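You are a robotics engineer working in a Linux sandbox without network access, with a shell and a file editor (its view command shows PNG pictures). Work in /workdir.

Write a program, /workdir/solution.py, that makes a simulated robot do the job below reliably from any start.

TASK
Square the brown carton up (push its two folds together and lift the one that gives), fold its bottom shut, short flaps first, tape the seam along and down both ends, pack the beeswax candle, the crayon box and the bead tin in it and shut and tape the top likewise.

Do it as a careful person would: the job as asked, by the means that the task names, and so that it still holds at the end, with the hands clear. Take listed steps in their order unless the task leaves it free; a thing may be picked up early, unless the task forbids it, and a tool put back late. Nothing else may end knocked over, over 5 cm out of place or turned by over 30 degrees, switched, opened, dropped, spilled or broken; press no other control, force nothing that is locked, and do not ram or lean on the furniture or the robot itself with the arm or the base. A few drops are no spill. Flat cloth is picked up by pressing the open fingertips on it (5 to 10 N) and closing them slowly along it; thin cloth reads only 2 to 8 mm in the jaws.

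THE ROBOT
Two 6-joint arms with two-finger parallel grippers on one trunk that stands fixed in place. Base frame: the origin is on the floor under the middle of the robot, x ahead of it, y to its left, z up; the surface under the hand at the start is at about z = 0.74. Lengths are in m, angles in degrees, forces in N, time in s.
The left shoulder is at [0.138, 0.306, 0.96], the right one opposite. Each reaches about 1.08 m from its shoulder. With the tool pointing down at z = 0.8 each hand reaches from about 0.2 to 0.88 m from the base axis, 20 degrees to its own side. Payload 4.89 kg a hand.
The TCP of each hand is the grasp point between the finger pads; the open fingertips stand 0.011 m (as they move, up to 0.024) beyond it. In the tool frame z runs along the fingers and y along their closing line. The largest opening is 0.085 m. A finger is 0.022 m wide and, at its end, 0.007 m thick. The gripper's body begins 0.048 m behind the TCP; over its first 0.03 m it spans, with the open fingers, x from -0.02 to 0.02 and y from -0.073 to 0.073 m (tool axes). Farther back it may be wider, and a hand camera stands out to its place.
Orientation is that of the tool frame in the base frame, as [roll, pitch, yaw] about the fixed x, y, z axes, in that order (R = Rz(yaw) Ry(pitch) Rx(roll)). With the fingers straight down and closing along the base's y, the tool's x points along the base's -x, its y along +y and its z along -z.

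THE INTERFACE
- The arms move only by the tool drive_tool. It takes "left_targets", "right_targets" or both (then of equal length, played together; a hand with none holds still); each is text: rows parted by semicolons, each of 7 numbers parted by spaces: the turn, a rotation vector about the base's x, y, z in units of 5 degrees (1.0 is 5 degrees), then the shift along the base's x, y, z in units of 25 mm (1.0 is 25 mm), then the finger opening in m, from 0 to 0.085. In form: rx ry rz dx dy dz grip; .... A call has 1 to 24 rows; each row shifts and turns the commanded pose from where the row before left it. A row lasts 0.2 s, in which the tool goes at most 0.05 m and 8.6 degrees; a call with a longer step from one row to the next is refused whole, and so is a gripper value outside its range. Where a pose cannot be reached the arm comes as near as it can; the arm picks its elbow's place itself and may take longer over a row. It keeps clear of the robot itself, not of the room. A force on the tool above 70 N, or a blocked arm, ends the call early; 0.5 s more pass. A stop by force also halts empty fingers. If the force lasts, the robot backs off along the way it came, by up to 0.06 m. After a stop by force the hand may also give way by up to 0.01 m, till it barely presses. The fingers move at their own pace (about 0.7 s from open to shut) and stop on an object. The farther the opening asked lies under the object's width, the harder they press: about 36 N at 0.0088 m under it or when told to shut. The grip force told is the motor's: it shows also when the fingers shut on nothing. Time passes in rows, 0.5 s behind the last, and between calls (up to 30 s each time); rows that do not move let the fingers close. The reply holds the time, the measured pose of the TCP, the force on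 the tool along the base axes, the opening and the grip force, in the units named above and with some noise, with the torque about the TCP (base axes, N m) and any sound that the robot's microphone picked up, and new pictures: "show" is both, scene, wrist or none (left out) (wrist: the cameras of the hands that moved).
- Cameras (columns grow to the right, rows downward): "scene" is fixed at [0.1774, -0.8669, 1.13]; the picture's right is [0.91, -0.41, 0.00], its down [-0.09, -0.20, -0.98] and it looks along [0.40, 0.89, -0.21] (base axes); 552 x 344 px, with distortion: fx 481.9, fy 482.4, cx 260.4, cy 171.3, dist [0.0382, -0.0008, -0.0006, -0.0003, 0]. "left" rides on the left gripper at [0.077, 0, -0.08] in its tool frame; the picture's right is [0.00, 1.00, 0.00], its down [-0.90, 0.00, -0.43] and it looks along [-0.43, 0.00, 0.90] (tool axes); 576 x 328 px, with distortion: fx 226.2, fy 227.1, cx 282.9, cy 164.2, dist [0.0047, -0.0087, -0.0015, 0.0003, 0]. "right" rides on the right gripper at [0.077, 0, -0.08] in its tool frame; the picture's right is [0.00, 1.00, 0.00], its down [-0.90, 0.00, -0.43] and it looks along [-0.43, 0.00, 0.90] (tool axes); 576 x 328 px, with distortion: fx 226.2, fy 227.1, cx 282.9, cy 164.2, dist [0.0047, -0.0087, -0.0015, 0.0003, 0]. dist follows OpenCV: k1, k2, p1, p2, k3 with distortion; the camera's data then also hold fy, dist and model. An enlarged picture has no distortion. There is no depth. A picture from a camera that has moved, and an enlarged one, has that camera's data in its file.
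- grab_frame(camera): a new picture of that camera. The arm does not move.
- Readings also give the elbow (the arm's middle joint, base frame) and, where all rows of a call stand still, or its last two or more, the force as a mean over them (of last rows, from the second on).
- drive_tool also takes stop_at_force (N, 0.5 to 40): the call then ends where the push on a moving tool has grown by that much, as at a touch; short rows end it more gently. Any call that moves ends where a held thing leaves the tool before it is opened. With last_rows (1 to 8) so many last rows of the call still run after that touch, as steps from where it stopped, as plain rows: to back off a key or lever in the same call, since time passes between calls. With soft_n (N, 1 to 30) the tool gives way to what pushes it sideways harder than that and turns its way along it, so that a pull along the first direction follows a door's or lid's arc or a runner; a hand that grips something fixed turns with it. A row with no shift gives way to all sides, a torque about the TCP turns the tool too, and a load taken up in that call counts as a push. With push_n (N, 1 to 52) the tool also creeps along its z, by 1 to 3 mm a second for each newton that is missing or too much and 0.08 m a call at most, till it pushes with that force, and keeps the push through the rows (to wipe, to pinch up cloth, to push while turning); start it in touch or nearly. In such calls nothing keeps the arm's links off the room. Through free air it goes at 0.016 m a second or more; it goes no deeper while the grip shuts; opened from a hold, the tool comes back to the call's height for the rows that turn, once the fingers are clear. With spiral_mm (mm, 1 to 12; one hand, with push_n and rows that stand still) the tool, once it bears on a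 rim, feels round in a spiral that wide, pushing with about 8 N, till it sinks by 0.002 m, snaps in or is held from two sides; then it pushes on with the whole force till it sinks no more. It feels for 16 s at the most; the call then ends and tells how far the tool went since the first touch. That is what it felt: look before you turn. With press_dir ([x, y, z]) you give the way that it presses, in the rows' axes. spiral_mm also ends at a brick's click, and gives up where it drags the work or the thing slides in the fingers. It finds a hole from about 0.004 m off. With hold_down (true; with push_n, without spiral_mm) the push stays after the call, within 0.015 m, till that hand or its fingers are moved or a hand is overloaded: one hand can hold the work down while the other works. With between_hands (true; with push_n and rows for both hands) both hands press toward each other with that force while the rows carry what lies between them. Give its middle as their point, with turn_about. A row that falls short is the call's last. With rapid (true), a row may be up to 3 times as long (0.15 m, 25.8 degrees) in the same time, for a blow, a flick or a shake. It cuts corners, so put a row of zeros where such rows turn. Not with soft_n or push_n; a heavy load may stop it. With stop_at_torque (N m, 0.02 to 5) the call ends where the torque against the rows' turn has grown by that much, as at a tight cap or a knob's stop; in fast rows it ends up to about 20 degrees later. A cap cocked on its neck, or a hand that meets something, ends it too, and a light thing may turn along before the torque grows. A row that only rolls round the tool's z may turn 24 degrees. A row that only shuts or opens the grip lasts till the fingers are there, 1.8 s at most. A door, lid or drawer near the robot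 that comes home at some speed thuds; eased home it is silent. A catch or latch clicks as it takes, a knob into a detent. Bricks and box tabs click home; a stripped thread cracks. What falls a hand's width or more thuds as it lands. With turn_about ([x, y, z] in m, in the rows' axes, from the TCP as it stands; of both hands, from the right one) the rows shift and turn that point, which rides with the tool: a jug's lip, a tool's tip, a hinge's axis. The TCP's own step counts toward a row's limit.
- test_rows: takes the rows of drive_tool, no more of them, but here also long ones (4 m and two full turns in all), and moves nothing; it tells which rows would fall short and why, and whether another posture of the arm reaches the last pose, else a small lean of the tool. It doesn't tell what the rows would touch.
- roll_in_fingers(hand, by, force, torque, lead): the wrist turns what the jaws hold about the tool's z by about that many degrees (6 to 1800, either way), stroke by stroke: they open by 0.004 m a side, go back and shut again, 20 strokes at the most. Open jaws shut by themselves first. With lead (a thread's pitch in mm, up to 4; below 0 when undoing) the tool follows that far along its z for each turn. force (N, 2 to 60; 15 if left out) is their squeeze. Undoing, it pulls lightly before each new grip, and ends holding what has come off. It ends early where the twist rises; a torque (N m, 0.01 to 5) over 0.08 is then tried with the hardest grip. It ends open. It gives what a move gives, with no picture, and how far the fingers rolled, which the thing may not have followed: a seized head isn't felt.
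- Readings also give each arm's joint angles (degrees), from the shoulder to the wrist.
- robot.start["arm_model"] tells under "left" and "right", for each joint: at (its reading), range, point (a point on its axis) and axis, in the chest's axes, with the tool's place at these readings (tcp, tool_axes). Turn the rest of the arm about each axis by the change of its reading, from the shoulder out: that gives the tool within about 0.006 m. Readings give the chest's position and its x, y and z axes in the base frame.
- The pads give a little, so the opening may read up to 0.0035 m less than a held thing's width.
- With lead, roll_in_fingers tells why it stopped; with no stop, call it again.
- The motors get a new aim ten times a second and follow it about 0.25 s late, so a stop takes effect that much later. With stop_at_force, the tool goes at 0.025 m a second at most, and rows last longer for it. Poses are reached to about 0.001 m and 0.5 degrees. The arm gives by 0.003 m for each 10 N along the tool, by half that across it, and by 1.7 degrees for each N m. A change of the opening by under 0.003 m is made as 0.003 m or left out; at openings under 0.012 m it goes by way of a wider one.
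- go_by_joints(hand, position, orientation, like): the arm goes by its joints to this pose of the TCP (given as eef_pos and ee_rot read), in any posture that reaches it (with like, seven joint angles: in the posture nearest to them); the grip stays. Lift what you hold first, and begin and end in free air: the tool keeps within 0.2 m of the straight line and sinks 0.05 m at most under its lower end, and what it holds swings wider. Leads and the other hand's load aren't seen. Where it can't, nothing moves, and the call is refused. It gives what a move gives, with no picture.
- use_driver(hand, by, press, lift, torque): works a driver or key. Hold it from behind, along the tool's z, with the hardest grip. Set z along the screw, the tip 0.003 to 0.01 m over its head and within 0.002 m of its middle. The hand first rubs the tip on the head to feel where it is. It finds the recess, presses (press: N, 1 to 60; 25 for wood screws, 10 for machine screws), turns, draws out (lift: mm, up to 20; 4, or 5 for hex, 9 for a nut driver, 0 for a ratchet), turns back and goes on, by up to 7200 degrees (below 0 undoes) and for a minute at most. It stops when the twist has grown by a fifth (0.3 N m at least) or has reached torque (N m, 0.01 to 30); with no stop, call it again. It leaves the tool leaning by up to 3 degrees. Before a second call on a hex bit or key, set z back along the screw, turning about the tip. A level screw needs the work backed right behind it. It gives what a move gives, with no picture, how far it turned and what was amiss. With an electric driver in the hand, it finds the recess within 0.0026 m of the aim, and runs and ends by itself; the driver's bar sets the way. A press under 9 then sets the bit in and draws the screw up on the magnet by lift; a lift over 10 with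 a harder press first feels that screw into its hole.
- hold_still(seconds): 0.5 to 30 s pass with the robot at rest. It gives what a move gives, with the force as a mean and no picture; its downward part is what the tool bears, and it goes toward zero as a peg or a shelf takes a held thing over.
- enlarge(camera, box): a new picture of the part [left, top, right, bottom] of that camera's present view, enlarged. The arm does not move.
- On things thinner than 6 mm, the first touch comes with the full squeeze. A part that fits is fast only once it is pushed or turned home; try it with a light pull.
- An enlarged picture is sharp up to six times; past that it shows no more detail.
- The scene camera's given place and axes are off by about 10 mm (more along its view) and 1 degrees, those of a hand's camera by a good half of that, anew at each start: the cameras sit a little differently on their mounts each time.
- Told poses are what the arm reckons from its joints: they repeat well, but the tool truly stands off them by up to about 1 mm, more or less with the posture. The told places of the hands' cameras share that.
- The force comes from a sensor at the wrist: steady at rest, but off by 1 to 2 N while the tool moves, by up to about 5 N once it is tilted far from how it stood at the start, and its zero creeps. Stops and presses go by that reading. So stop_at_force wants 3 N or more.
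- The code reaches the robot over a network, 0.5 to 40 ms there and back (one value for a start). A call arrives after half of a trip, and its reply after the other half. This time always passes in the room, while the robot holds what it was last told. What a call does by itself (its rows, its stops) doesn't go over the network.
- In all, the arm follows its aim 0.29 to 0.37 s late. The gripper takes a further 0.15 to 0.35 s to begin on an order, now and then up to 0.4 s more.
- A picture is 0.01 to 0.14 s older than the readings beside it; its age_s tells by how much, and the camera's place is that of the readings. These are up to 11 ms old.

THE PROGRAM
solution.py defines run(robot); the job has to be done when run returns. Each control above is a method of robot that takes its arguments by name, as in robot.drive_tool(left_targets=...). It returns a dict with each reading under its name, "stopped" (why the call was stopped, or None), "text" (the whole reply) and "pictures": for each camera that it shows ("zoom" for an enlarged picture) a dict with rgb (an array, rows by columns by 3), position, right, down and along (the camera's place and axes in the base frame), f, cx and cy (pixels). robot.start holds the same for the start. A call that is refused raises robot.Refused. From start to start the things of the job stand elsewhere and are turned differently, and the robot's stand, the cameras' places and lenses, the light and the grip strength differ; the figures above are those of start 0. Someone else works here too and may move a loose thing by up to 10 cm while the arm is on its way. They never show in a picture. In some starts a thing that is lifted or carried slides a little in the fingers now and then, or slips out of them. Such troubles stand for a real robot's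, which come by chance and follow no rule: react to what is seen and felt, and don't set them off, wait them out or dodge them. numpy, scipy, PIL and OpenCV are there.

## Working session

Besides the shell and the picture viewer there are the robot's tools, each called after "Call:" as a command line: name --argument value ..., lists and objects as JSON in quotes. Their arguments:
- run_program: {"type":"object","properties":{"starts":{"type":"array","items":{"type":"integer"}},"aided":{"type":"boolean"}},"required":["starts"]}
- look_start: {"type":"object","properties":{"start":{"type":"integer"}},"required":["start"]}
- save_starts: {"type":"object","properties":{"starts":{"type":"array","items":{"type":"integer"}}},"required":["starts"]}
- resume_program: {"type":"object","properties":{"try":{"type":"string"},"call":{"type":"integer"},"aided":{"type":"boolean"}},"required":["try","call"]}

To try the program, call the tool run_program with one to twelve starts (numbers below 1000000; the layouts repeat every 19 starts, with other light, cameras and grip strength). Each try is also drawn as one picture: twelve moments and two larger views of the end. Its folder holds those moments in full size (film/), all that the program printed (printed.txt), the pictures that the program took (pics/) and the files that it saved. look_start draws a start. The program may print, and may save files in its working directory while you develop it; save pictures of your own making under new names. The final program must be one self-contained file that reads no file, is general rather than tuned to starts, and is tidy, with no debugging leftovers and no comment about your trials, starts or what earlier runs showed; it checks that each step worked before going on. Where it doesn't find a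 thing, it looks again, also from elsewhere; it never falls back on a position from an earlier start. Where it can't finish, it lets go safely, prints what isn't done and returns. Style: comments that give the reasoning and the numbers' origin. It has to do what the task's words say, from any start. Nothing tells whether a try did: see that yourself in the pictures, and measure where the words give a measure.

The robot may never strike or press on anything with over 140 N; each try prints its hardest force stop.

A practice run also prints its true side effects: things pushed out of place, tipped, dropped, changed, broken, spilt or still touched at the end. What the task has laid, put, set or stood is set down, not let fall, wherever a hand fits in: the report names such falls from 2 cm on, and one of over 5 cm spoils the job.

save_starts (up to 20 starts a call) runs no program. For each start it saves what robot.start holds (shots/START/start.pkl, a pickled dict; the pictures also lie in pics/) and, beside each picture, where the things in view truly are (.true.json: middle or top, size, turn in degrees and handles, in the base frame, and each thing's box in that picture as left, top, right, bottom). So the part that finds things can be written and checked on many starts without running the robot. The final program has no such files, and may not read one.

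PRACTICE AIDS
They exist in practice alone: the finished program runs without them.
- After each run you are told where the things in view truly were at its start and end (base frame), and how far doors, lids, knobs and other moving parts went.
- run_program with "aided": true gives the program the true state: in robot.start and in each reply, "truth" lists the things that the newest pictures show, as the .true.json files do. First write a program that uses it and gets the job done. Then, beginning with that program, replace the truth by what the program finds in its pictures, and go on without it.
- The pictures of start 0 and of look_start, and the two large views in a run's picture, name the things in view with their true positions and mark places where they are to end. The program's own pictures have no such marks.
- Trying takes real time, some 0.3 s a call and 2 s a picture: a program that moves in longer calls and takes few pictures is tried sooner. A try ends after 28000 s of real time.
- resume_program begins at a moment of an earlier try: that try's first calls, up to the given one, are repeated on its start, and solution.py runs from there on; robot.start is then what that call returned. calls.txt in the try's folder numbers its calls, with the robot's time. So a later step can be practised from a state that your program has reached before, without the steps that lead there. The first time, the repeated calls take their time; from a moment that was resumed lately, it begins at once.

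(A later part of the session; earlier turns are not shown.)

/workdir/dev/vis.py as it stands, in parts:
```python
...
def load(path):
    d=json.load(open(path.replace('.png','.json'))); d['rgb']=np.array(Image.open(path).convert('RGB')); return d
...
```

Call:
resume_program --try "014_start14" --call 24 --aided true

```text
start 14: the program ran to its end; ended at 85 s after 27 calls; force stops 0; side effects: parcel gun is still touched; picture: runs/019_start14/film.png
truly, at the start (base frame, m): brown carton middle [0.712, 0.116, 0.742], turned -90.0 degrees; beeswax candle middle [0.802, 0.424, 0.765], turned 101.0 degrees; brown carton inside top [0.667, 0.115, 0.818], turned -90.0 degrees; crayon box middle [0.716, 0.407, 0.763], turned 101.0 degrees; bead tin middle [0.63, 0.39, 0.763], turned 101.0 degrees; brown carton back bottom flap middle [0.624, -0.035, 0.751], turned to 0.0 degrees (shut 90.0, open 0.0); brown carton right bottom flap middle [0.628, -0.07, 0.744], turned to -0.0 degrees (shut 90.0, open 0.0); brown carton back wall middle [0.713, -0.034, 0.751], turned to 178.0 degrees (shut 90.0, open 0.0); brown carton front bottom flap middle [0.623, 0.115, 0.742], turned to 0.0 degrees (shut 90.0, open 0.0); brown carton left bottom flap middle [0.627, 0.15, 0.748], turned to 0.0 degrees (shut 90.0, open 0.0); red project board middle [0.716, 0.407, 0.744], turned 101.0 degrees; brown carton left wall middle [0.712, 0.151, 0.748], turned to 2.0 degrees (shut 90.0, open 0.0); brown carton back top flap middle [0.802, -0.034, 0.751], turned to 0.0 degrees (shut 90.0, open 0.0); blue tape gun middle [0.669, -0.248, 0.769], turned -11.0 degrees; brown carton front top flap middle [0.801, 0.116, 0.742], turned to 0.0 degrees (shut 90.0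, open 0.0); brown carton left top flap middle [0.797, 0.151, 0.748], turned to 0.0 degrees (shut 90.0, open 0.0)
truly, at the end (base frame, m): brown carton middle [0.639, 0.139, 0.866], turned -180.0 degrees; beeswax candle middle [0.802, 0.424, 0.765], turned 101.0 degrees; crayon box middle [0.716, 0.407, 0.763], turned 101.0 degrees; bead tin middle [0.63, 0.39, 0.763], turned 101.0 degrees; blue tape gun middle [0.668, -0.264, 1.034], turned -6.0 degrees; brown carton front bottom flap middle [0.639, 0.11, 0.942], turned to 50.0 degrees (shut 90.0, open 0.0); brown carton back bottom flap middle [0.637, 0.011, 0.945], turned to 42.6 degrees (shut 90.0, open 0.0); brown carton back wall middle [0.637, -0.014, 0.866], turned to 90.9 degrees (shut 90.0, open 0.0); brown carton right bottom flap middle [0.564, 0.062, 0.915], turned to 87.0 degrees (shut 90.0, open 0.0); brown carton left bottom flap middle [0.711, 0.063, 0.915], turned to 87.6 degrees (shut 90.0, open 0.0); brown carton right wall middle [0.526, 0.062, 0.866], turned to 89.1 degrees (shut 90.0, open 0.0); brown carton back top flap middle [0.637, -0.014, 0.778], turned to 1.1 degrees (shut 90.0, open 0.0); brown carton front top flap middle [0.639, 0.138, 0.778], turned to 2.0 degrees (shut 90.0, open 0.0); brown carton left wall middle [0.749, 0.062, 0.866], turned to 89.1 degrees (shut 90.0, open 0.0); red project board middle [0.716, 0.407, 0.744], turned 101.0 degrees; brown carton right top flap middle [0.526, 0.063, 0.782], turned to 0.0 degrees (shut 90.0, open 0.0)
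truly, parts that move: brown carton back bottom flap turns from 90 (shut) to 0 (open) degrees: 0 at the start, 0 to 87.1 on the way, 42.6 at the end; brown carton right bottom flap turns from 90 (shut) to 0 (open) degrees: -0 at the start, -0 to 101.3 on the way, 87 at the end; brown carton back wall turns from 90 (shut) to 0 (open) degrees: 178 at the start, 90.6 to 178 on the way, 90.9 at the end; brown carton front bottom flap turns from 90 (shut) to 0 (open) degrees: 0 at the start, 0 to 90 on the way, 50 at the end; brown carton left bottom flap turns from 90 (shut) to 0 (open) degrees: 0 at the start, 0 to 98.1 on the way, 87.6 at the end; brown carton left wall turns from 90 (shut) to 0 (open) degrees: 2 at the start, 2 to 89.4 on the way, 89.1 at the end; brown carton back top flap turns from 90 (shut) to 0 (open) degrees: 0 at the start, 0 to 5.7 on the way, 1.1 at the end; brown carton front top flap turns from 90 (shut) to 0 (open) degrees: 0 at the start, -2.2 to 3.6 on the way, 2 at the end
ght wall=89 c=[0.639, 0.129, 0.866] yaw=180.0 tilt=90
[15 t=68.0] left shut |l p=0.6447,0.1017,0.9423 e=-0.3,0.5,2.3 a=0.4 F=1.5,-0.6,7.4 w=50.8 |r p=0.6450,-0.0585,0.9960 e=0.0,0.3,-0.2 a=0.1 F=2.6,-1.5,1.7 w=50.4
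 back B=0 back T=2 back wall=91 front B=89 front T=1 left B=90 left T=0 left wall=89 right B=90 right T=0 right wall=89 c=[0.639, 0.134, 0.866] yaw=180.0 tilt=90
[17 t=70.2] right 35 |l p=0.6442,0.1030,0.9419 e=-0.8,1.8,1.9 a=0.3 F=0.4,3.4,6.0 w=50.8 |r p=0.6450,-0.0012,0.9844 e=0.0,-1.1,0.9 a=0.2 F=1.3,-6.2,4.3 w=50.4
 back B=35 back T=1 back wall=91 front B=90 front T=4 left B=90 left T=0 left wall=89 right B=90 right T=0 right wall=89 c=[0.639, 0.137, 0.866] yaw=180.0 tilt=90
[19 t=72.3] right 90 |l p=0.6445,0.1006,0.9419 e=-0.5,-0.6,1.9 a=0.4 F=0.6,-2.9,6.5 w=50.4 |r p=0.6451,0.0210,0.9448 e=0.1,1.2,2.8 a=0.4 F=2.1,2.1,7.2 w=50.8
 back B=87 back T=3 back wall=91 front B=90 front T=2 left B=90 left T=0 left wall=89 right B=90 right T=0 right wall=89 c=[0.639, 0.134, 0.866] yaw=180.0 tilt=90
free back B=43 back T=1 back wall=91 front B=50 front T=2 left B=88 left T=0 left wall=89 right B=87 right T=0 right wall=89 c=[0.639, 0.139, 0.866] yaw=-180.0 tilt=90
 [0.639, 0.139, 0.866] None
inside None None
back bottom flap [0.637, 0.011, 0.945] [0.637, -0.014, 0.917]
front bottom flap [0.639, 0.11, 0.942] [0.639, 0.139, 0.917]
left bottom flap [0.711, 0.063, 0.915] [0.749, 0.062, 0.913]
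right bottom flap [0.564, 0.062, 0.915] [0.526, 0.063, 0.913]
back wall [0.637, -0.014, 0.866] [0.527, -0.012, 0.866]
left wall [0.749, 0.062, 0.866] [0.747, -0.013, 0.866]
right wall [0.526, 0.062, 0.866] [0.529, 0.138, 0.866]
front top flap [0.639, 0.138, 0.778] [0.639, 0.139, 0.816]
back top flap [0.637, -0.014, 0.778] [0.637, -0.014, 0.816]
left top flap [0.749, 0.062, 0.782] [0.749, 0.062, 0.82]
right top flap [0.526, 0.063, 0.782] [0.526, 0.063, 0.82]
[23 t=78.9] at gun |l p=0.5984,0.3002,1.0784 e=-1.6,0.2,-1.6 a=0.2 F=-0.2,0.1,-0.1 w=50.0 |r p=0.6155,-0.2555,0.7676 e=0.9,-0.2,-1.4 a=0.2 F=-0.5,-1.0,-0.3 w=50.4
[24 t=80.5] grip |l p=0.5984,0.3001,1.0782 e=-1.6,0.1,-1.8 a=0.2 F=-0.1,0.2,0.1 w=50.0 |r p=0.6154,-0.2556,0.7674 e=0.8,-0.3,-1.6 a=0.3 F=0.6,-1.1,-0.5 w=22.0
gun rel [-0.0008  0.0002  0.0014] [-0.0943 -0.0169  0.0017] -11.0 0
[26 t=84.6] lifted |l p=0.5986,0.2999,1.0781 e=-1.4,-0.1,-1.9 a=0.2 F=-0.4,-0.4,0.0 w=50.0 |r p=0.6152,-0.2562,1.0182 e=0.6,-0.9,-0.8 a=0.8 F=1.4,-2.1,-2.8 w=22.0
gun rel [ 0.0011 -0.0011 -0.0028] [-0.0917 -0.0181  0.0067] -6.0 90
```

```bash
cd /workdir; ls; cat dev/lib1.py; cat dev/e10.py; tail -15 runs/019_start14/calls.txt
```

```text
dev
m.png
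m_right.png
m_scene.png
mont.py
pics
runs
shots
solution.py
start0
summ.py
import numpy as np, time
from scipy.spatial.transform import Rotation as Rot
np.set_printoptions(precision=4,suppress=True,linewidth=160)
X,Y,Z=np.eye(3)
def unit(v):
    v=np.asarray(v,float); return v/np.linalg.norm(v)
def rot(axis,deg): return Rot.from_rotvec(unit(axis)*np.radians(deg)).as_matrix()
def tool(z,x=None,y=None):
    z=unit(z)
    if y is not None:
        y=unit(y-z*np.dot(y,z)); x=np.cross(y,z)
    else:
        x=np.asarray(x,float); x=unit(x-z*np.dot(x,z)); y=np.cross(z,x)
    return np.column_stack([x,y,z])
DOWN=tool(-Z,y=Y)
class Bot:
    def __init__(s,robot):
        s.r=robot; s.last=robot.start; s.cmd={}; s.grip={}; s.truth={}; s.n=0
        s.take(robot.start)
        for h in ('left','right'):
            s.cmd[h]=s.pose(h); s.grip[h]=min(0.085,round(s.last[h+'_gripper_width'],3))
    def take(s,r):
        if 'left_eef_pos' in r: s.last=r
        t=r.get('truth')
        if t:
            if isinstance(t,dict): t=t.get('things',t)
            for k in t: s.truth[k['name']]=k
        return r
    def call(s,name,**kw):
        s.n+=1
        return s.take(getattr(s.r,name)(**kw))
    def pose(s,h):
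        return np.array(s.last[h+'_eef_pos']),Rot.from_euler('xyz',s.last[h+'_ee_rot'],degrees=True).as_matrix()
    def force(s,h): return np.array(s.last[h+'_ft_force'])
    def sync(s,h): s.cmd[h]=s.pose(h)
    def play(s,paths,**kw):
        "paths: hand -> list of (p,R,grip) absolute, one per row"
        n=len(next(iter(paths.values())))
        show=kw.pop('show',None)
        for a in range(0,n,24):
            args={}
            for h,path in paths.items():
                p0,R0=s.cmd[h]; rows=[]
                for p,R,g in path[a:a+24]:
                    rv=np.degrees(Rot.from_matrix(R@R0.T).as_rotvec())/5; d=(p-p0)/0.025
                    rows.append(' '.join('%.5f'%v for v in [*rv,*d])+' %.4f'%g); p0,R0=p,R
                args[h+'_targets']='; '.join(rows)
            if show and a+24>=n: args['show']=show
            r=s.call('drive_tool',**args,**kw)
            for h,path in paths.items():
                p,R,g=path[a:a+24][-1]; s.cmd[h]=(p,R); s.grip[h]=g
            if 'out of reach' in r['text']:
                print('   SHORT:',[l for l in r['text'].split('\n') if 'out of reach' in l])
                for h in paths:
                    if h+' hand out of reach' in r['text']: s.sync(h)
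            if r['stopped']:
                for h in paths: s.sync(h)
                print('   stopped:',r['stopped'][:90])
                return r
        return r
    def move(s,left=None,right=None,v=0.04,w=8,hold=0,**kw):
        "left/right: (p,R,grip) or list of these; None entries keep the value"
        goals={h:(g if isinstance(g,list) else [g]) for h,g in (('left',left),('right',right)) if g is not None}
        cur={h:(*s.cmd[h],s.grip[h]) for h in goals}; paths={h:[] for h in goals}
        for k in range(max(len(g) for g in goals.values())):
            nxt={}; n=1
            for h in goals:
                g=goals[h][min(k,len(goals[h])-1)]; g=list(g)+[None]*(3-len(g))
                g=[c if a is None else a for a,c in zip(g,cur[h])]; g[0]=np.asarray(g[0],float); nxt[h]=g
                n=max(n,np.linalg.norm(g[0]-cur[h][0])/v,np.degrees(Rot.from_matrix(g[1]@cur[h][1].T).magnitude())/w)
            n=int(np.ceil(n-1e-6))
            for h in goals:
                rv=Rot.from_matrix(nxt[h][1]@cur[h][1].T).as_rotvec()
                for i in range(1,n+1):
                    paths[h].append((cur[h][0]+(nxt[h][0]-cur[h][0])*i/n,Rot.from_rotvec(rv*i/n).as_matrix()@cur[h][1],nxt[h][2]))
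            cur=nxt
        for h in paths: paths[h]+=[paths[h][-1]]*hold
        return s.play(paths,**kw)
    def rep(s,tag=''):
        o=f'[{s.n} t={s.last["time_s"]:.1f}] {tag}'
        for h in ('left','right'):
            p,R=s.pose(h); e=(p-s.cmd[h][0])*1000; a=np.degrees(Rot.from_matrix(R@s.cmd[h][1].T).magnitude())
            f=lambda a,n=1:','.join('%.*f'%(n,x) for x in a)
            o+=f' |{h[0]} p={f(p,4)} e={f(e)} a={a:.1f} F={f(s.force(h))} w={s.last[h+"_gripper_width"]*1000:.1f}'
        print(o)
    def look(s,cam): return s.call('grab_frame',camera=cam)
    def cam_at(s,cam_pos,target,down):
        "tool pose which puts the hand camera at cam_pos looking at target"
        al=unit(np.asarray(target)-cam_pos); dn=unit(down-al*np.dot(down,al)); ri=np.cross(dn,al)
        C=np.column_stack([ri,dn,al]); Ct=np.column_stack([[0,1,0],unit([-.902,0,-.431]),unit([-.431,0,.902])])
        R=C@Ct.T
        return cam_pos-R@np.array([0.077,0,-0.08]),R
    def tr(s,cam='scene',tag=''):
        s.truth={k:v for k,v in s.truth.items() if 'carton' not in k}
        for c in cam.split(): s.look(c)
        o=tag+' '
        for k,v in sorted(s.truth.items()):
            if 'now' in v: o+=f"{k[13:].replace(' flap','').replace('bottom','B').replace('top','T')}={v['now']:.0f} "
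        c=s.truth.get('brown carton')
        if c: o+=f"c={c['centre']} yaw={c['yaw']} tilt={c['tilt']}"
        print(o)
TZ=0.74
def tip(w): return float(np.interp(w,[0,.03,.05,.07,.085],[.024,.0235,.021,.016,.011]))

def square(b,B1,u1,over=145):
    c=b.truth['brown carton']; o=np.array(c['centre']); o[2]=TZ+0.0035
    u0=rot(Z,c['yaw'])@X; B0=o+u0*0.11; OP=0.05
    turn=np.degrees(np.arctan2(np.cross(u0,u1)[2],u0@u1))
    def at(be,ga,sq,k=0,lap=0.003,ll=0,lr=0,dz=0):
        u=rot(Z,turn*k)@u0; B=B0+(B1-B0)*k*[1,1,0]+dz*Z; out={}
        for h,sg,r,a,lean in (('left',-1,0.22,be,ll),('right',1,0.15,ga,lr)):
            a,l=np.radians([a,lean]); P=B+r*(sg*np.cos(a)*u+np.sin(a)*Z)
            R=tool(-np.cos(l)*Z-sg*np.sin(l)*u,x=sg*u)
            p=P+(0.0123-sq)*R[:,0]+(lap-tip(OP))*R[:,2]
            low=(p+tip(OP)*R[:,2]+0.011*R[:,0])[2]
            p[2]+=max(0,TZ+0.0005-low)
            out[h]=(p,R,OP)
        return out
    def go(seq,v=0.01,tag='',**kw): both(b,seq,v=v,**kw); b.rep(tag)
    go([at(0,0,-.012,dz=.2),at(0,0,-.012)],v=0.04,tag='down')
    go([at(0,0,.0085)],v=0.004,tag='squeezed')
    go([at(a,0,s) for a,s in ((1,.0085),(2,.0085),(3,.0085),(4,.008),(6,.008),(10,.007),(15,.006),(20,.005))],tag='20')
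    go([at(25,5,.004),at(27,15,.003,.1,.005),at(32,32,.002,.5,.008),at(38,38,.002,.9,.01),at(45,45,.002,1,.01)],v=0.012,tag='90'); b.tr()
    h=over/2
    go([at(55,55,.002,1,.01,4,2),at(64,64,.002,1,.01,8,6),at(h,h,.002,1,.01,13,11)],tag='over'); b.tr()
    go([at(60,60,.002,1,.01,6,6),at(50,48,.002,1,.01,0,6)],tag='back'); b.tr()
    go([at(60,36,.002,1,.01,0,10),at(70,24,.002,1,.01,0,18),at(80,12,.002,1,.01,0,26),at(86,5,.001,1,.01,0,30),at(90,0,0,1,.01,0,32)],tag='laid'); b.tr()
    go([at(90,0,-.02,1,.0,0,32),at(90,0,-.05,1,-.05,0,32)],tag='off'); b.tr()
def clamp_pose(C,u,az,gap,lam=40,op=0.07):
    v=np.cross(Z,u); a,l=np.radians([az,lam]); d=v*np.sin(a)-Z*np.cos(a); out={}
    for h,sg in (('left',1),('right',-1)):
        n=sg*u; R=tool(np.cos(l)*n+np.sin(l)*d,x=np.sin(l)*n-np.cos(l)*d)
        out[h]=(C-n*(0.0785+gap)-0.016*R[:,2]-0.011*R[:,0],R,op)
    return out
def both(b,seq,**kw):
    return b.move(left=[s['left'] for s in seq],right=[s['right'] for s in seq],**kw)
def turn(b,C,u,h0,h1,C1):
    C=np.array([C[0],C[1],TZ+h0]); C1=np.array([C1[0],C1[1],TZ+h1])
    both(b,[clamp_pose(C+0.1*Z,u,45,0.05),clamp_pose(C,u,45,0.03)]); b.rep('pre')
    both(b,[clamp_pose(C,u,45,-0.003)],v=0.006); b.rep('squeeze'); b.tr()
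    seq=[]
    for a in np.arange(0,91,7.5):
        k=a/90; t=np.radians(a); P=C+(C1-C)*k; P[2]=TZ+h0*np.cos(t)+h1*np.sin(t)+0.012
        seq.append(clamp_pose(P,u,45-a,-0.003))
    both(b,seq,v=0.015); b.rep('turned'); b.tr()
    both(b,[clamp_pose(C1,u,-45,-0.003)],v=0.004); b.rep('down')
    both(b,[clamp_pose(C1,u,-45,0.03)],v=0.006); b.tr()
    both(b,[clamp_pose(C1+0.15*Z,u,-45,0.05)])
def parts(b):
    for k,t in b.truth.items():
        if 'carton' in k: print(k[13:],t.get('centre'),t.get('pivot'))
def onflap(H,i,phi,r,R,w,off=0,finger=0):
    "hand pose whose fingertip (finger=+-1: that one of the open pair along tool y) lies on the flap hinged at H that folds toward i"
    t=np.radians(phi); n=-np.cos(t)*i+np.sin(t)*Z
    P=H+r*(np.sin(t)*i+np.cos(t)*Z)+n*(0.0015+off+0.011*abs(n@R[:,0])+0.0035*abs(n@R[:,1]))
    return (P-tip(w)*R[:,2]-finger*(w/2+0.0035)*R[:,1],R,w)
def leaning(i,deg): return tool(np.sin(np.radians(deg))*i-np.cos(np.radians(deg))*Z,x=-i)
def flaps(b,C,a,hl):
    hs=hl-0.004; l=np.cross(Z,a); e=-0.012*l; RA=tool(-Z,x=-l); fs=np.sign(RA[:,1]@a)
    def far(p,off=0): return onflap(C+e+0.1117*a+hs*Z,-a,p,np.interp(p,[0,90],[.06,.066]),RA,0.085,off,fs)
    def near(p,off=0): return onflap(C+e-0.1117*a+hs*Z,a,p,np.interp(p,[0,90],[.06,.04]),leaning(a,40),0.0,off)
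    def lng(sg,p,off=0,lean=55): return onflap(C+sg*0.0767*l+hl*Z,-sg*l,p,np.interp(p,[0,90],[.062,.048]),leaning(-sg*l,lean),0.05,off)
    up=lambda P,dz: (P[0]+dz*Z,P[1],P[2])
    b.move(left=[up(near(0,.03),.04),near(0,.015)],right=[up(far(0,.015),.04),far(0,.015)]); b.rep('at')
    for seq in (((0,0),(12,12),(25,27),(40,48)),((52,66),(64,82),(76,94),(88,102),(98,105))):
        b.move(left=[near(q) for p,q in seq],right=[far(p) for p,q in seq],v=0.012,hold=2); b.rep('short'); b.tr()
    P=near(105); b.move(left=[(P[0]-0.03*P[1][:,2],P[1]),(P[0]-0.12*P[1][:,2],P[1])],v=0.02); b.tr(tag='held')
    P=lng(1,0,0.02); b.move(left=[(C-0.17*a+0.15*l+(hl+0.08)*Z,leaning(unit(a-l),50),0.05),up(P,0.02),P]); b.rep('long')
    for seq in ((0,10,20),(35,55)):
        b.move(left=[lng(1,p) for p in seq],v=0.01,hold=2); b.rep('long %d'%seq[-1]); b.tr()
    P=lng(-1,0,0.02,35)
    b.move(right=[up(far(98),0.11),up(P,0.06),P],v=0.03); b.tr(tag='A out')
    b.move(left=[lng(1,p,0,q) for p,q in ((70,48),(82,42),(90,35))]+[lng(1,90,-0.002,35)],v=0.012,hold=2); b.rep('left shut'); b.tr()
    for seq in ((0,10,20,35),(55,70,82,90)):
        b.move(right=[lng(-1,p,0,35) for p in seq],v=0.012,hold=2); b.rep('right %d'%seq[-1]); b.tr()
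    b.move(left=lng(1,90,0.07,35),right=lng(-1,90,0.07,35),v=0.015); b.tr(tag='free')
def gunR(psi,a):
    n=rot(Z,psi)@X; d=np.cross(Z,n); t=np.radians(a)
    gx=-np.cos(t)*d-np.sin(t)*Z; gz=-n
    return np.column_stack([gx,np.cross(gz,gx),gz])
G=np.array([-0.052,-0.0175,0]); ROL=np.array([0.141,-0.048,0])
def gripT(phi): return tool([np.sin(np.radians(phi)),0,-np.cos(np.radians(phi))],y=Y)
def gp(P,a,psi=90,phi=35):
    Rg=gunR(psi,a); return (np.array(P)+Rg@(G-ROL),Rg@gripT(phi),0.0)
def gunrel(b):
    g=b.truth['blue tape gun']; p,R=b.pose('right'); T=gripT(35)@R.T
    print('gun rel',T@(np.array(g['centre'])-p)+G,T@(np.array(g['handles'][0])-p)+G,g['yaw'],g.get('tilt'))
def run(robot):
    b=Bot(robot); a=X; C=np.array([0.645,0.0605,0])
    flaps(b,C,a,0.917); parts(b)
    g=b.truth['blue tape gun']; Rg=rot(Z,g['yaw']); p=np.array(g['centre'])+Rg@G; R=Rg@gripT(35)
    b.move(right=[(p+0.25*Z,R,0.05),(p-0.06*R[:,2]+0.03*Z,R),(p,R)],left=([0.6,0.3,1.08],DOWN)); b.rep('at gun')
    b.move(right=(p,R,0.0),hold=1); b.rep('grip'); b.look('right'); gunrel(b)
    b.move(right=[(p+0.03*Z,rot(Rg[:,0],25)@R),(p+0.1*Z,rot(Rg[:,0],90)@R),(p+0.25*Z,rot(Rg[:,0],90)@R)]); b.rep('lifted'); b.look('right'); gunrel(b)
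37 66.1 s drive_tool
38 66.1 s grab_frame
39 68.0 s drive_tool
40 68.0 s grab_frame
41 70.2 s drive_tool
42 70.3 s grab_frame
43 72.3 s drive_tool
44 72.3 s grab_frame
45 74.0 s drive_tool
46 74.0 s grab_frame
47 78.9 s drive_tool
48 80.5 s drive_tool
49 80.5 s grab_frame
50 84.6 s drive_tool
51 84.6 s grab_frame
```

```bash
cd /workdir; ls runs runs/019_start14 runs/019_start14/pics; nproc; free -g
```

```text
runs:
002_start3
003_start0
004_start14
005_start14
006_start14
007_start14
008_start14
009_start14
010_start14
011_start14
012_start14
013_start14
014_start14
015_start14
016_start14
017_start14
018_start14
019_start14

runs/019_start14:
calls.txt
film
film.png
pics
printed.txt
solution.py

runs/019_start14/pics:
033_scene.json
033_scene.png
037_scene.json
037_scene.png
039_scene.json
039_scene.png
041_scene.json
041_scene.png
045_scene.json
045_scene.png
047_scene.json
047_scene.png
049_scene.json
049_scene.png
051_scene.json
051_scene.png
053_scene.json
053_scene.png
055_scene.json
055_scene.png
057_scene.json
057_scene.png
061_right.json
061_right.png
063_right.json
063_right.png
2
               total        used        free      shared  buff/cache   available
Mem:               3           0           3           0           0           3
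Swap:              0           0           0
```

View /workdir/runs/019_start14/film.png

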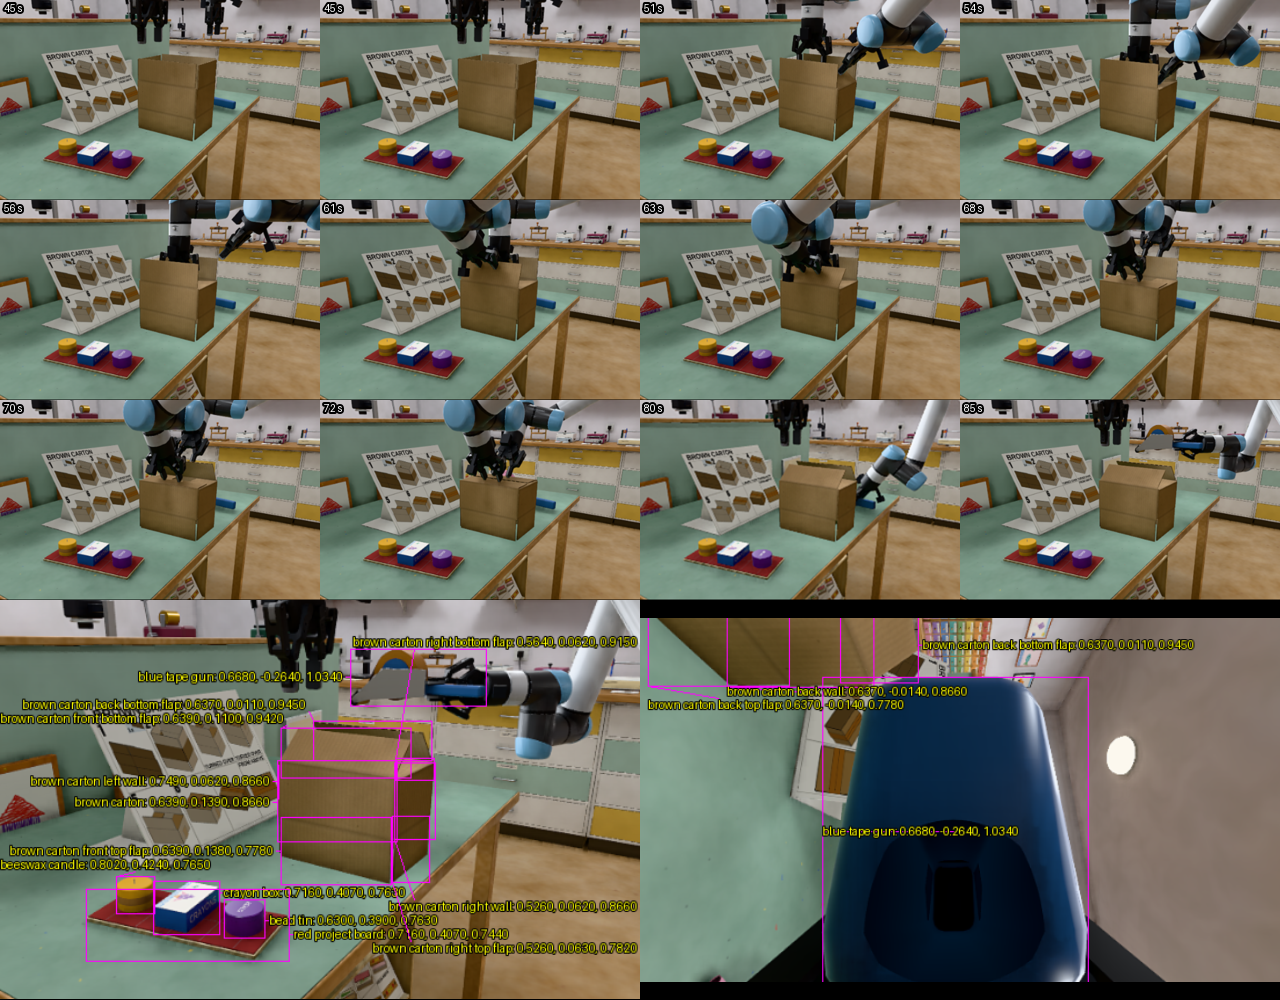

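```bash
cd /workdir; cat runs/019_start14/printed.txt | tail -40; cat dev/e7.py; python3 -c "
import json
for k in json.load(open('shots/14/pics/000_right.true.json')): print(k)
" 2>&1 | cut -c1-420
```

```text
[1 t=48.3] at |l p=0.4917,0.0484,0.9909 e=-1.2,-0.1,-0.5 a=0.3 F=-0.4,-0.6,0.8 w=0.0 |r p=0.7305,0.0491,0.9836 e=-0.2,0.6,-0.4 a=0.3 F=1.0,-0.2,0.8 w=85.1
[2 t=50.9] short |l p=0.5516,0.0488,0.9662 e=-1.7,0.3,0.4 a=0.2 F=-3.6,-0.6,3.5 w=0.0 |r p=0.6746,0.0490,0.9754 e=1.0,0.5,0.7 a=0.2 F=4.6,-1.3,0.8 w=85.1
 back B=0 back T=0 back wall=91 front B=0 front T=0 left B=36 left T=0 left wall=89 right B=51 right T=0 right wall=89 c=[0.642, 0.137, 0.868] yaw=180.0 tilt=90
[4 t=53.8] short |l p=0.5585,0.0487,0.9322 e=-0.7,0.2,1.0 a=0.2 F=-2.2,-0.7,5.4 w=0.0 |r p=0.6452,0.0487,0.9184 e=0.1,0.2,1.6 a=0.1 F=2.1,0.1,3.1 w=85.1
 back B=0 back T=0 back wall=91 front B=0 front T=0 left B=98 left T=0 left wall=89 right B=101 right T=0 right wall=89 c=[0.639, 0.137, 0.866] yaw=180.0 tilt=90
held back B=0 back T=0 back wall=91 front B=0 front T=0 left B=98 left T=0 left wall=89 right B=96 right T=0 right wall=89 c=[0.639, 0.137, 0.866] yaw=180.0 tilt=90
[8 t=59.1] long |l p=0.6443,0.1829,0.9901 e=-0.7,0.7,-0.9 a=0.3 F=0.1,-0.7,-1.3 w=50.8 |r p=0.6453,0.0487,0.9188 e=0.2,0.2,2.0 a=0.2 F=0.6,-1.1,4.0 w=85.1
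[9 t=61.3] long 20 |l p=0.6444,0.1399,0.9868 e=-0.6,1.6,0.9 a=0.3 F=1.4,4.1,2.4 w=51.1 |r p=0.6453,0.0482,0.9188 e=0.2,-0.3,2.0 a=0.1 F=0.4,-2.8,4.3 w=85.1
 back B=0 back T=4 back wall=91 front B=14 front T=-1 left B=98 left T=0 left wall=89 right B=96 right T=0 right wall=89 c=[0.639, 0.132, 0.866] yaw=-180.0 tilt=90
[11 t=63.2] long 55 |l p=0.6448,0.1150,0.9668 e=-0.2,1.4,2.8 a=0.2 F=-0.1,1.4,8.2 w=50.4 |r p=0.6452,0.0484,0.9189 e=0.1,-0.1,2.1 a=0.1 F=1.1,-1.9,4.4 w=85.1
 back B=0 back T=4 back wall=91 front B=45 front T=-1 left B=98 left T=0 left wall=89 right B=96 right T=0 right wall=89 c=[0.639, 0.131, 0.866] yaw=-180.0 tilt=90
A out back B=0 back T=6 back wall=91 front B=43 front T=-2 left B=87 left wall=89 right B=85 right T=0 right wall=89 c=[0.639, 0.129, 0.866] yaw=180.0 tilt=90
[15 t=68.0] left shut |l p=0.6447,0.1017,0.9423 e=-0.3,0.5,2.3 a=0.4 F=1.5,-0.6,7.4 w=50.8 |r p=0.6450,-0.0585,0.9960 e=0.0,0.3,-0.2 a=0.1 F=2.6,-1.5,1.7 w=50.4
 back B=0 back T=2 back wall=91 front B=89 front T=1 left B=90 left T=0 left wall=89 right B=90 right T=0 right wall=89 c=[0.639, 0.134, 0.866] yaw=180.0 tilt=90
[17 t=70.2] right 35 |l p=0.6442,0.1030,0.9419 e=-0.8,1.8,1.9 a=0.3 F=0.4,3.4,6.0 w=50.8 |r p=0.6450,-0.0012,0.9844 e=0.0,-1.1,0.9 a=0.2 F=1.3,-6.2,4.3 w=50.4
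 back B=35 back T=1 back wall=91 front B=90 front T=4 left B=90 left T=0 left wall=89 right B=90 right T=0 right wall=89 c=[0.639, 0.137, 0.866] yaw=180.0 tilt=90
[19 t=72.3] right 90 |l p=0.6445,0.1006,0.9419 e=-0.5,-0.6,1.9 a=0.4 F=0.6,-2.9,6.5 w=50.4 |r p=0.6451,0.0210,0.9448 e=0.1,1.2,2.8 a=0.4 F=2.1,2.1,7.2 w=50.8
 back B=87 back T=3 back wall=91 front B=90 front T=2 left B=90 left T=0 left wall=89 right B=90 right T=0 right wall=89 c=[0.639, 0.134, 0.866] yaw=180.0 tilt=90
free back B=43 back T=1 back wall=91 front B=50 front T=2 left B=88 left T=0 left wall=89 right B=87 right T=0 right wall=89 c=[0.639, 0.139, 0.866] yaw=-180.0 tilt=90
 [0.639, 0.139, 0.866] None
inside None None
back bottom flap [0.637, 0.011, 0.945] [0.637, -0.014, 0.917]
front bottom flap [0.639, 0.11, 0.942] [0.639, 0.139, 0.917]
left bottom flap [0.711, 0.063, 0.915] [0.749, 0.062, 0.913]
right bottom flap [0.564, 0.062, 0.915] [0.526, 0.063, 0.913]
back wall [0.637, -0.014, 0.866] [0.527, -0.012, 0.866]
left wall [0.749, 0.062, 0.866] [0.747, -0.013, 0.866]
right wall [0.526, 0.062, 0.866] [0.529, 0.138, 0.866]
front top flap [0.639, 0.138, 0.778] [0.639, 0.139, 0.816]
back top flap [0.637, -0.014, 0.778] [0.637, -0.014, 0.816]
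left top flap [0.749, 0.062, 0.782] [0.749, 0.062, 0.82]
right top flap [0.526, 0.063, 0.782] [0.526, 0.063, 0.82]
[23 t=78.9] at gun |l p=0.5984,0.3002,1.0784 e=-1.6,0.2,-1.6 a=0.2 F=-0.2,0.1,-0.1 w=50.0 |r p=0.6155,-0.2555,0.7676 e=0.9,-0.2,-1.4 a=0.2 F=-0.5,-1.0,-0.3 w=50.4
[24 t=80.5] grip |l p=0.5984,0.3001,1.0782 e=-1.6,0.1,-1.8 a=0.2 F=-0.1,0.2,0.1 w=50.0 |r p=0.6154,-0.2556,0.7674 e=0.8,-0.3,-1.6 a=0.3 F=0.6,-1.1,-0.5 w=22.0
gun rel [-0.0008  0.0002  0.0014] [-0.0943 -0.0169  0.0017] -11.0 0
[26 t=84.6] lifted |l p=0.5986,0.2999,1.0781 e=-1.4,-0.1,-1.9 a=0.2 F=-0.4,-0.4,0.0 w=50.0 |r p=0.6152,-0.2562,1.0182 e=0.6,-0.9,-0.8 a=0.8 F=1.4,-2.1,-2.8 w=22.0
gun rel [ 0.0011 -0.0011 -0.0028] [-0.0917 -0.0181  0.0067] -6.0 90
def gunR(psi,a):
    n=rot(Z,psi)@X; d=np.cross(Z,n); t=np.radians(a)
    gx=-np.cos(t)*d-np.sin(t)*Z; gz=-n
    return np.column_stack([gx,np.cross(gz,gx),gz])
G=np.array([-0.065,-0.0175,0]); ROL=np.array([0.141,-0.048,0]); PHI=29.3
GT=tool([np.sin(np.radians(PHI)),0,-np.cos(np.radians(PHI))],y=Y)
def gp(P,a,psi=90):
    Rg=gunR(psi,a); return (np.array(P)+Rg@(G-ROL),Rg@GT,0.0)
def run(robot):
    b=Bot(robot); b.grip['right']=0.0
    def pic(tag):
        b.call('enlarge',camera='left',box=[100,0,470,210]); print(tag,[t for k,t in b.truth.items() if 'tape' in k])
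    def go(P,a,tag,v=0.01,**k):
        b.move(right=gp(P,a),v=v,hold=2,**k); b.rep(tag); print('    ',b.last['right_wrist_torque'],[ (k,v) for k,v in b.last.items() if 'sound' in k])
    for a,y in ((25,-0.03),(45,0.0),(85,-0.02)):
        P=np.array([0.78,y,0.754])
        b.move(right=gp(P+0.03*Z,a)); go(P-(0.006 if a<60 else 0)*Z,a,'press %d'%a,v=0.005); P=P-(0.006 if a<60 else 0)*Z
        go(P-0.09*X,a,'roll'); pic('rolled'); go(P+[-0.1,0,0.04],a,'up')
    b.look('left')
time_s
things
```

```bash
cd /workdir; ls pics runs/002_start3/pics runs/003_start0/pics runs/012_start14/pics runs/013_start14/pics | grep -v json; python3 -c "
import json
for k in json.load(open('shots/14/pics/000_right.true.json'))['things']: print(k)
" 2>&1 | cut -c1-520
```

```text
pics:

runs/002_start3/pics:
000_left.png
000_right.png
000_scene.png
001_zoom.png
002_zoom.png
003_zoom.png
004_zoom.png
005_zoom.png
006_zoom.png

runs/003_start0/pics:
000_left.png
000_right.png
000_scene.png
004_right.png
006_right.png
007_zoom.png
009_right.png
010_zoom.png
013_right.png
014_zoom.png
016_right.png
017_zoom.png

runs/012_start14/pics:
000_left.png
000_right.png
000_scene.png
009_zoom.png
011_zoom.png
017_zoom.png
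020_zoom.png
025_zoom.png
028_zoom.png
030_zoom.png
032_zoom.png
035_left.png
036_scene.png

runs/013_start14/pics:
014_zoom.png
020_zoom.png
027_zoom.png
029_left.png
{'name': 'brown carton', 'centre': [0.712, 0.116, 0.742], 'size': [0.22, 0.101, 0.004], 'yaw': -90.0, 'tilt': 0, 'foot_top_z': [0.74, 0.743]}
{'name': 'beeswax candle', 'centre': [0.802, 0.424, 0.765], 'size': [0.05, 0.05, 0.035], 'yaw': 101.0, 'tilt': 0, 'foot_top_z': [0.748, 0.783], 'box': [486, 222, 528, 254]}
{'name': 'brown carton inside', 'top': [0.667, 0.115, 0.818], 'size': [0.208, 0.138], 'yaw': -90.0}
{'name': 'crayon box', 'centre': [0.716, 0.407, 0.763], 'size': [0.085, 0.05, 0.03], 'yaw': 101.0, 'tilt': 0, 'foot_top_z': [0.748, 0.778], 'box': [483, 181, 551, 221]}
{'name': 'bead tin', 'centre': [0.63, 0.39, 0.763], 'size': [0.054, 0.054, 0.03], 'yaw': 101.0, 'tilt': 0, 'foot_top_z': [0.748, 0.778], 'box': [504, 141, 553, 176]}
{'name': 'brown carton back bottom flap', 'centre': [0.624, -0.035, 0.751], 'handles': [[0.595, -0.071, 0.751]], 'moves': 'turns', 'axis': [0.01, -1.0, 0.0], 'pivot': [0.662, -0.035, 0.751], 'now': 0.0, 'shut_open': [90.0, 0.0], 'box': [207, 132, 340, 175]}
{'name': 'brown carton right bottom flap', 'centre': [0.628, -0.07, 0.744], 'handles': [[0.598, -0.046, 0.744]], 'moves': 'turns', 'axis': [-0.01, 1.0, -0.03], 'pivot': [0.666, -0.07, 0.744], 'now': -0.0, 'shut_open': [90.0, 0.0]}
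{'name': 'brown carton back wall', 'centre': [0.713, -0.034, 0.751], 'moves': 'turns', 'axis': [-1.0, -0.01, 0.0], 'pivot': [0.714, -0.144, 0.749], 'now': 178.0, 'shut_open': [90.0, 0.0], 'box': [211, 173, 338, 222]}
{'name': 'brown carton front bottom flap', 'centre': [0.623, 0.115, 0.742], 'handles': [[0.593, 0.151, 0.742]], 'moves': 'turns', 'axis': [-0.01, 1.0, 0.0], 'pivot': [0.661, 0.115, 0.742], 'now': 0.0, 'shut_open': [90.0, 0.0], 'box': [300, 129, 429, 172]}
{'name': 'brown carton left bottom flap', 'centre': [0.627, 0.15, 0.748], 'handles': [[0.597, 0.126, 0.749]], 'moves': 'turns', 'axis': [0.01, -1.0, 0.03], 'pivot': [0.665, 0.151, 0.748], 'now': 0.0, 'shut_open': [90.0, 0.0], 'box': [338, 132, 429, 176]}
{'name': 'red project board', 'centre': [0.716, 0.407, 0.744], 'size': [0.11, 0.26, 0.008], 'yaw': 101.0, 'tilt': 0, 'foot_top_z': [0.74, 0.748], 'box': [466, 124, 557, 251]}
{'name': 'brown carton left wall', 'centre': [0.712, 0.151, 0.748], 'moves': 'turns', 'axis': [-1.0, -0.01, 0.0], 'pivot': [0.712, 0.076, 0.749], 'now': 2.0, 'shut_open': [90.0, 0.0], 'box': [333, 173, 421, 219]}
{'name': 'brown carton back top flap', 'centre': [0.802, -0.034, 0.751], 'handles': [[0.832, -0.033, 0.751]], 'moves': 'turns', 'axis': [-0.01, 1.0, 0.0], 'pivot': [0.764, -0.034, 0.751], 'now': 0.0, 'shut_open': [90.0, 0.0], 'box': [222, 220, 331, 251]}
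{'name': 'blue tape gun', 'centre': [0.669, -0.248, 0.769], 'size': [0.307, 0.125, 0.058], 'yaw': -11.0, 'tilt': 0, 'foot_top_z': [0.74, 0.798], 'handles': [[0.574, -0.248, 0.769]], 'box': [110, 87, 191, 258]}
{'name': 'brown carton front top flap', 'centre': [0.801, 0.116, 0.742], 'handles': [[0.83, 0.117, 0.742]], 'moves': 'turns', 'axis': [0.01, -1.0, 0.0], 'pivot': [0.763, 0.116, 0.742], 'now': 0.0, 'shut_open': [90.0, 0.0], 'box': [329, 219, 334, 246]}
{'name': 'brown carton left top flap', 'centre': [0.797, 0.151, 0.748], 'handles': [[0.826, 0.152, 0.748]], 'moves': 'turns', 'axis': [-0.01, 1.0, -0.03], 'pivot': [0.758, 0.151, 0.748], 'now': 0.0, 'shut_open': [90.0, 0.0], 'box': [331, 215, 407, 248]}
```

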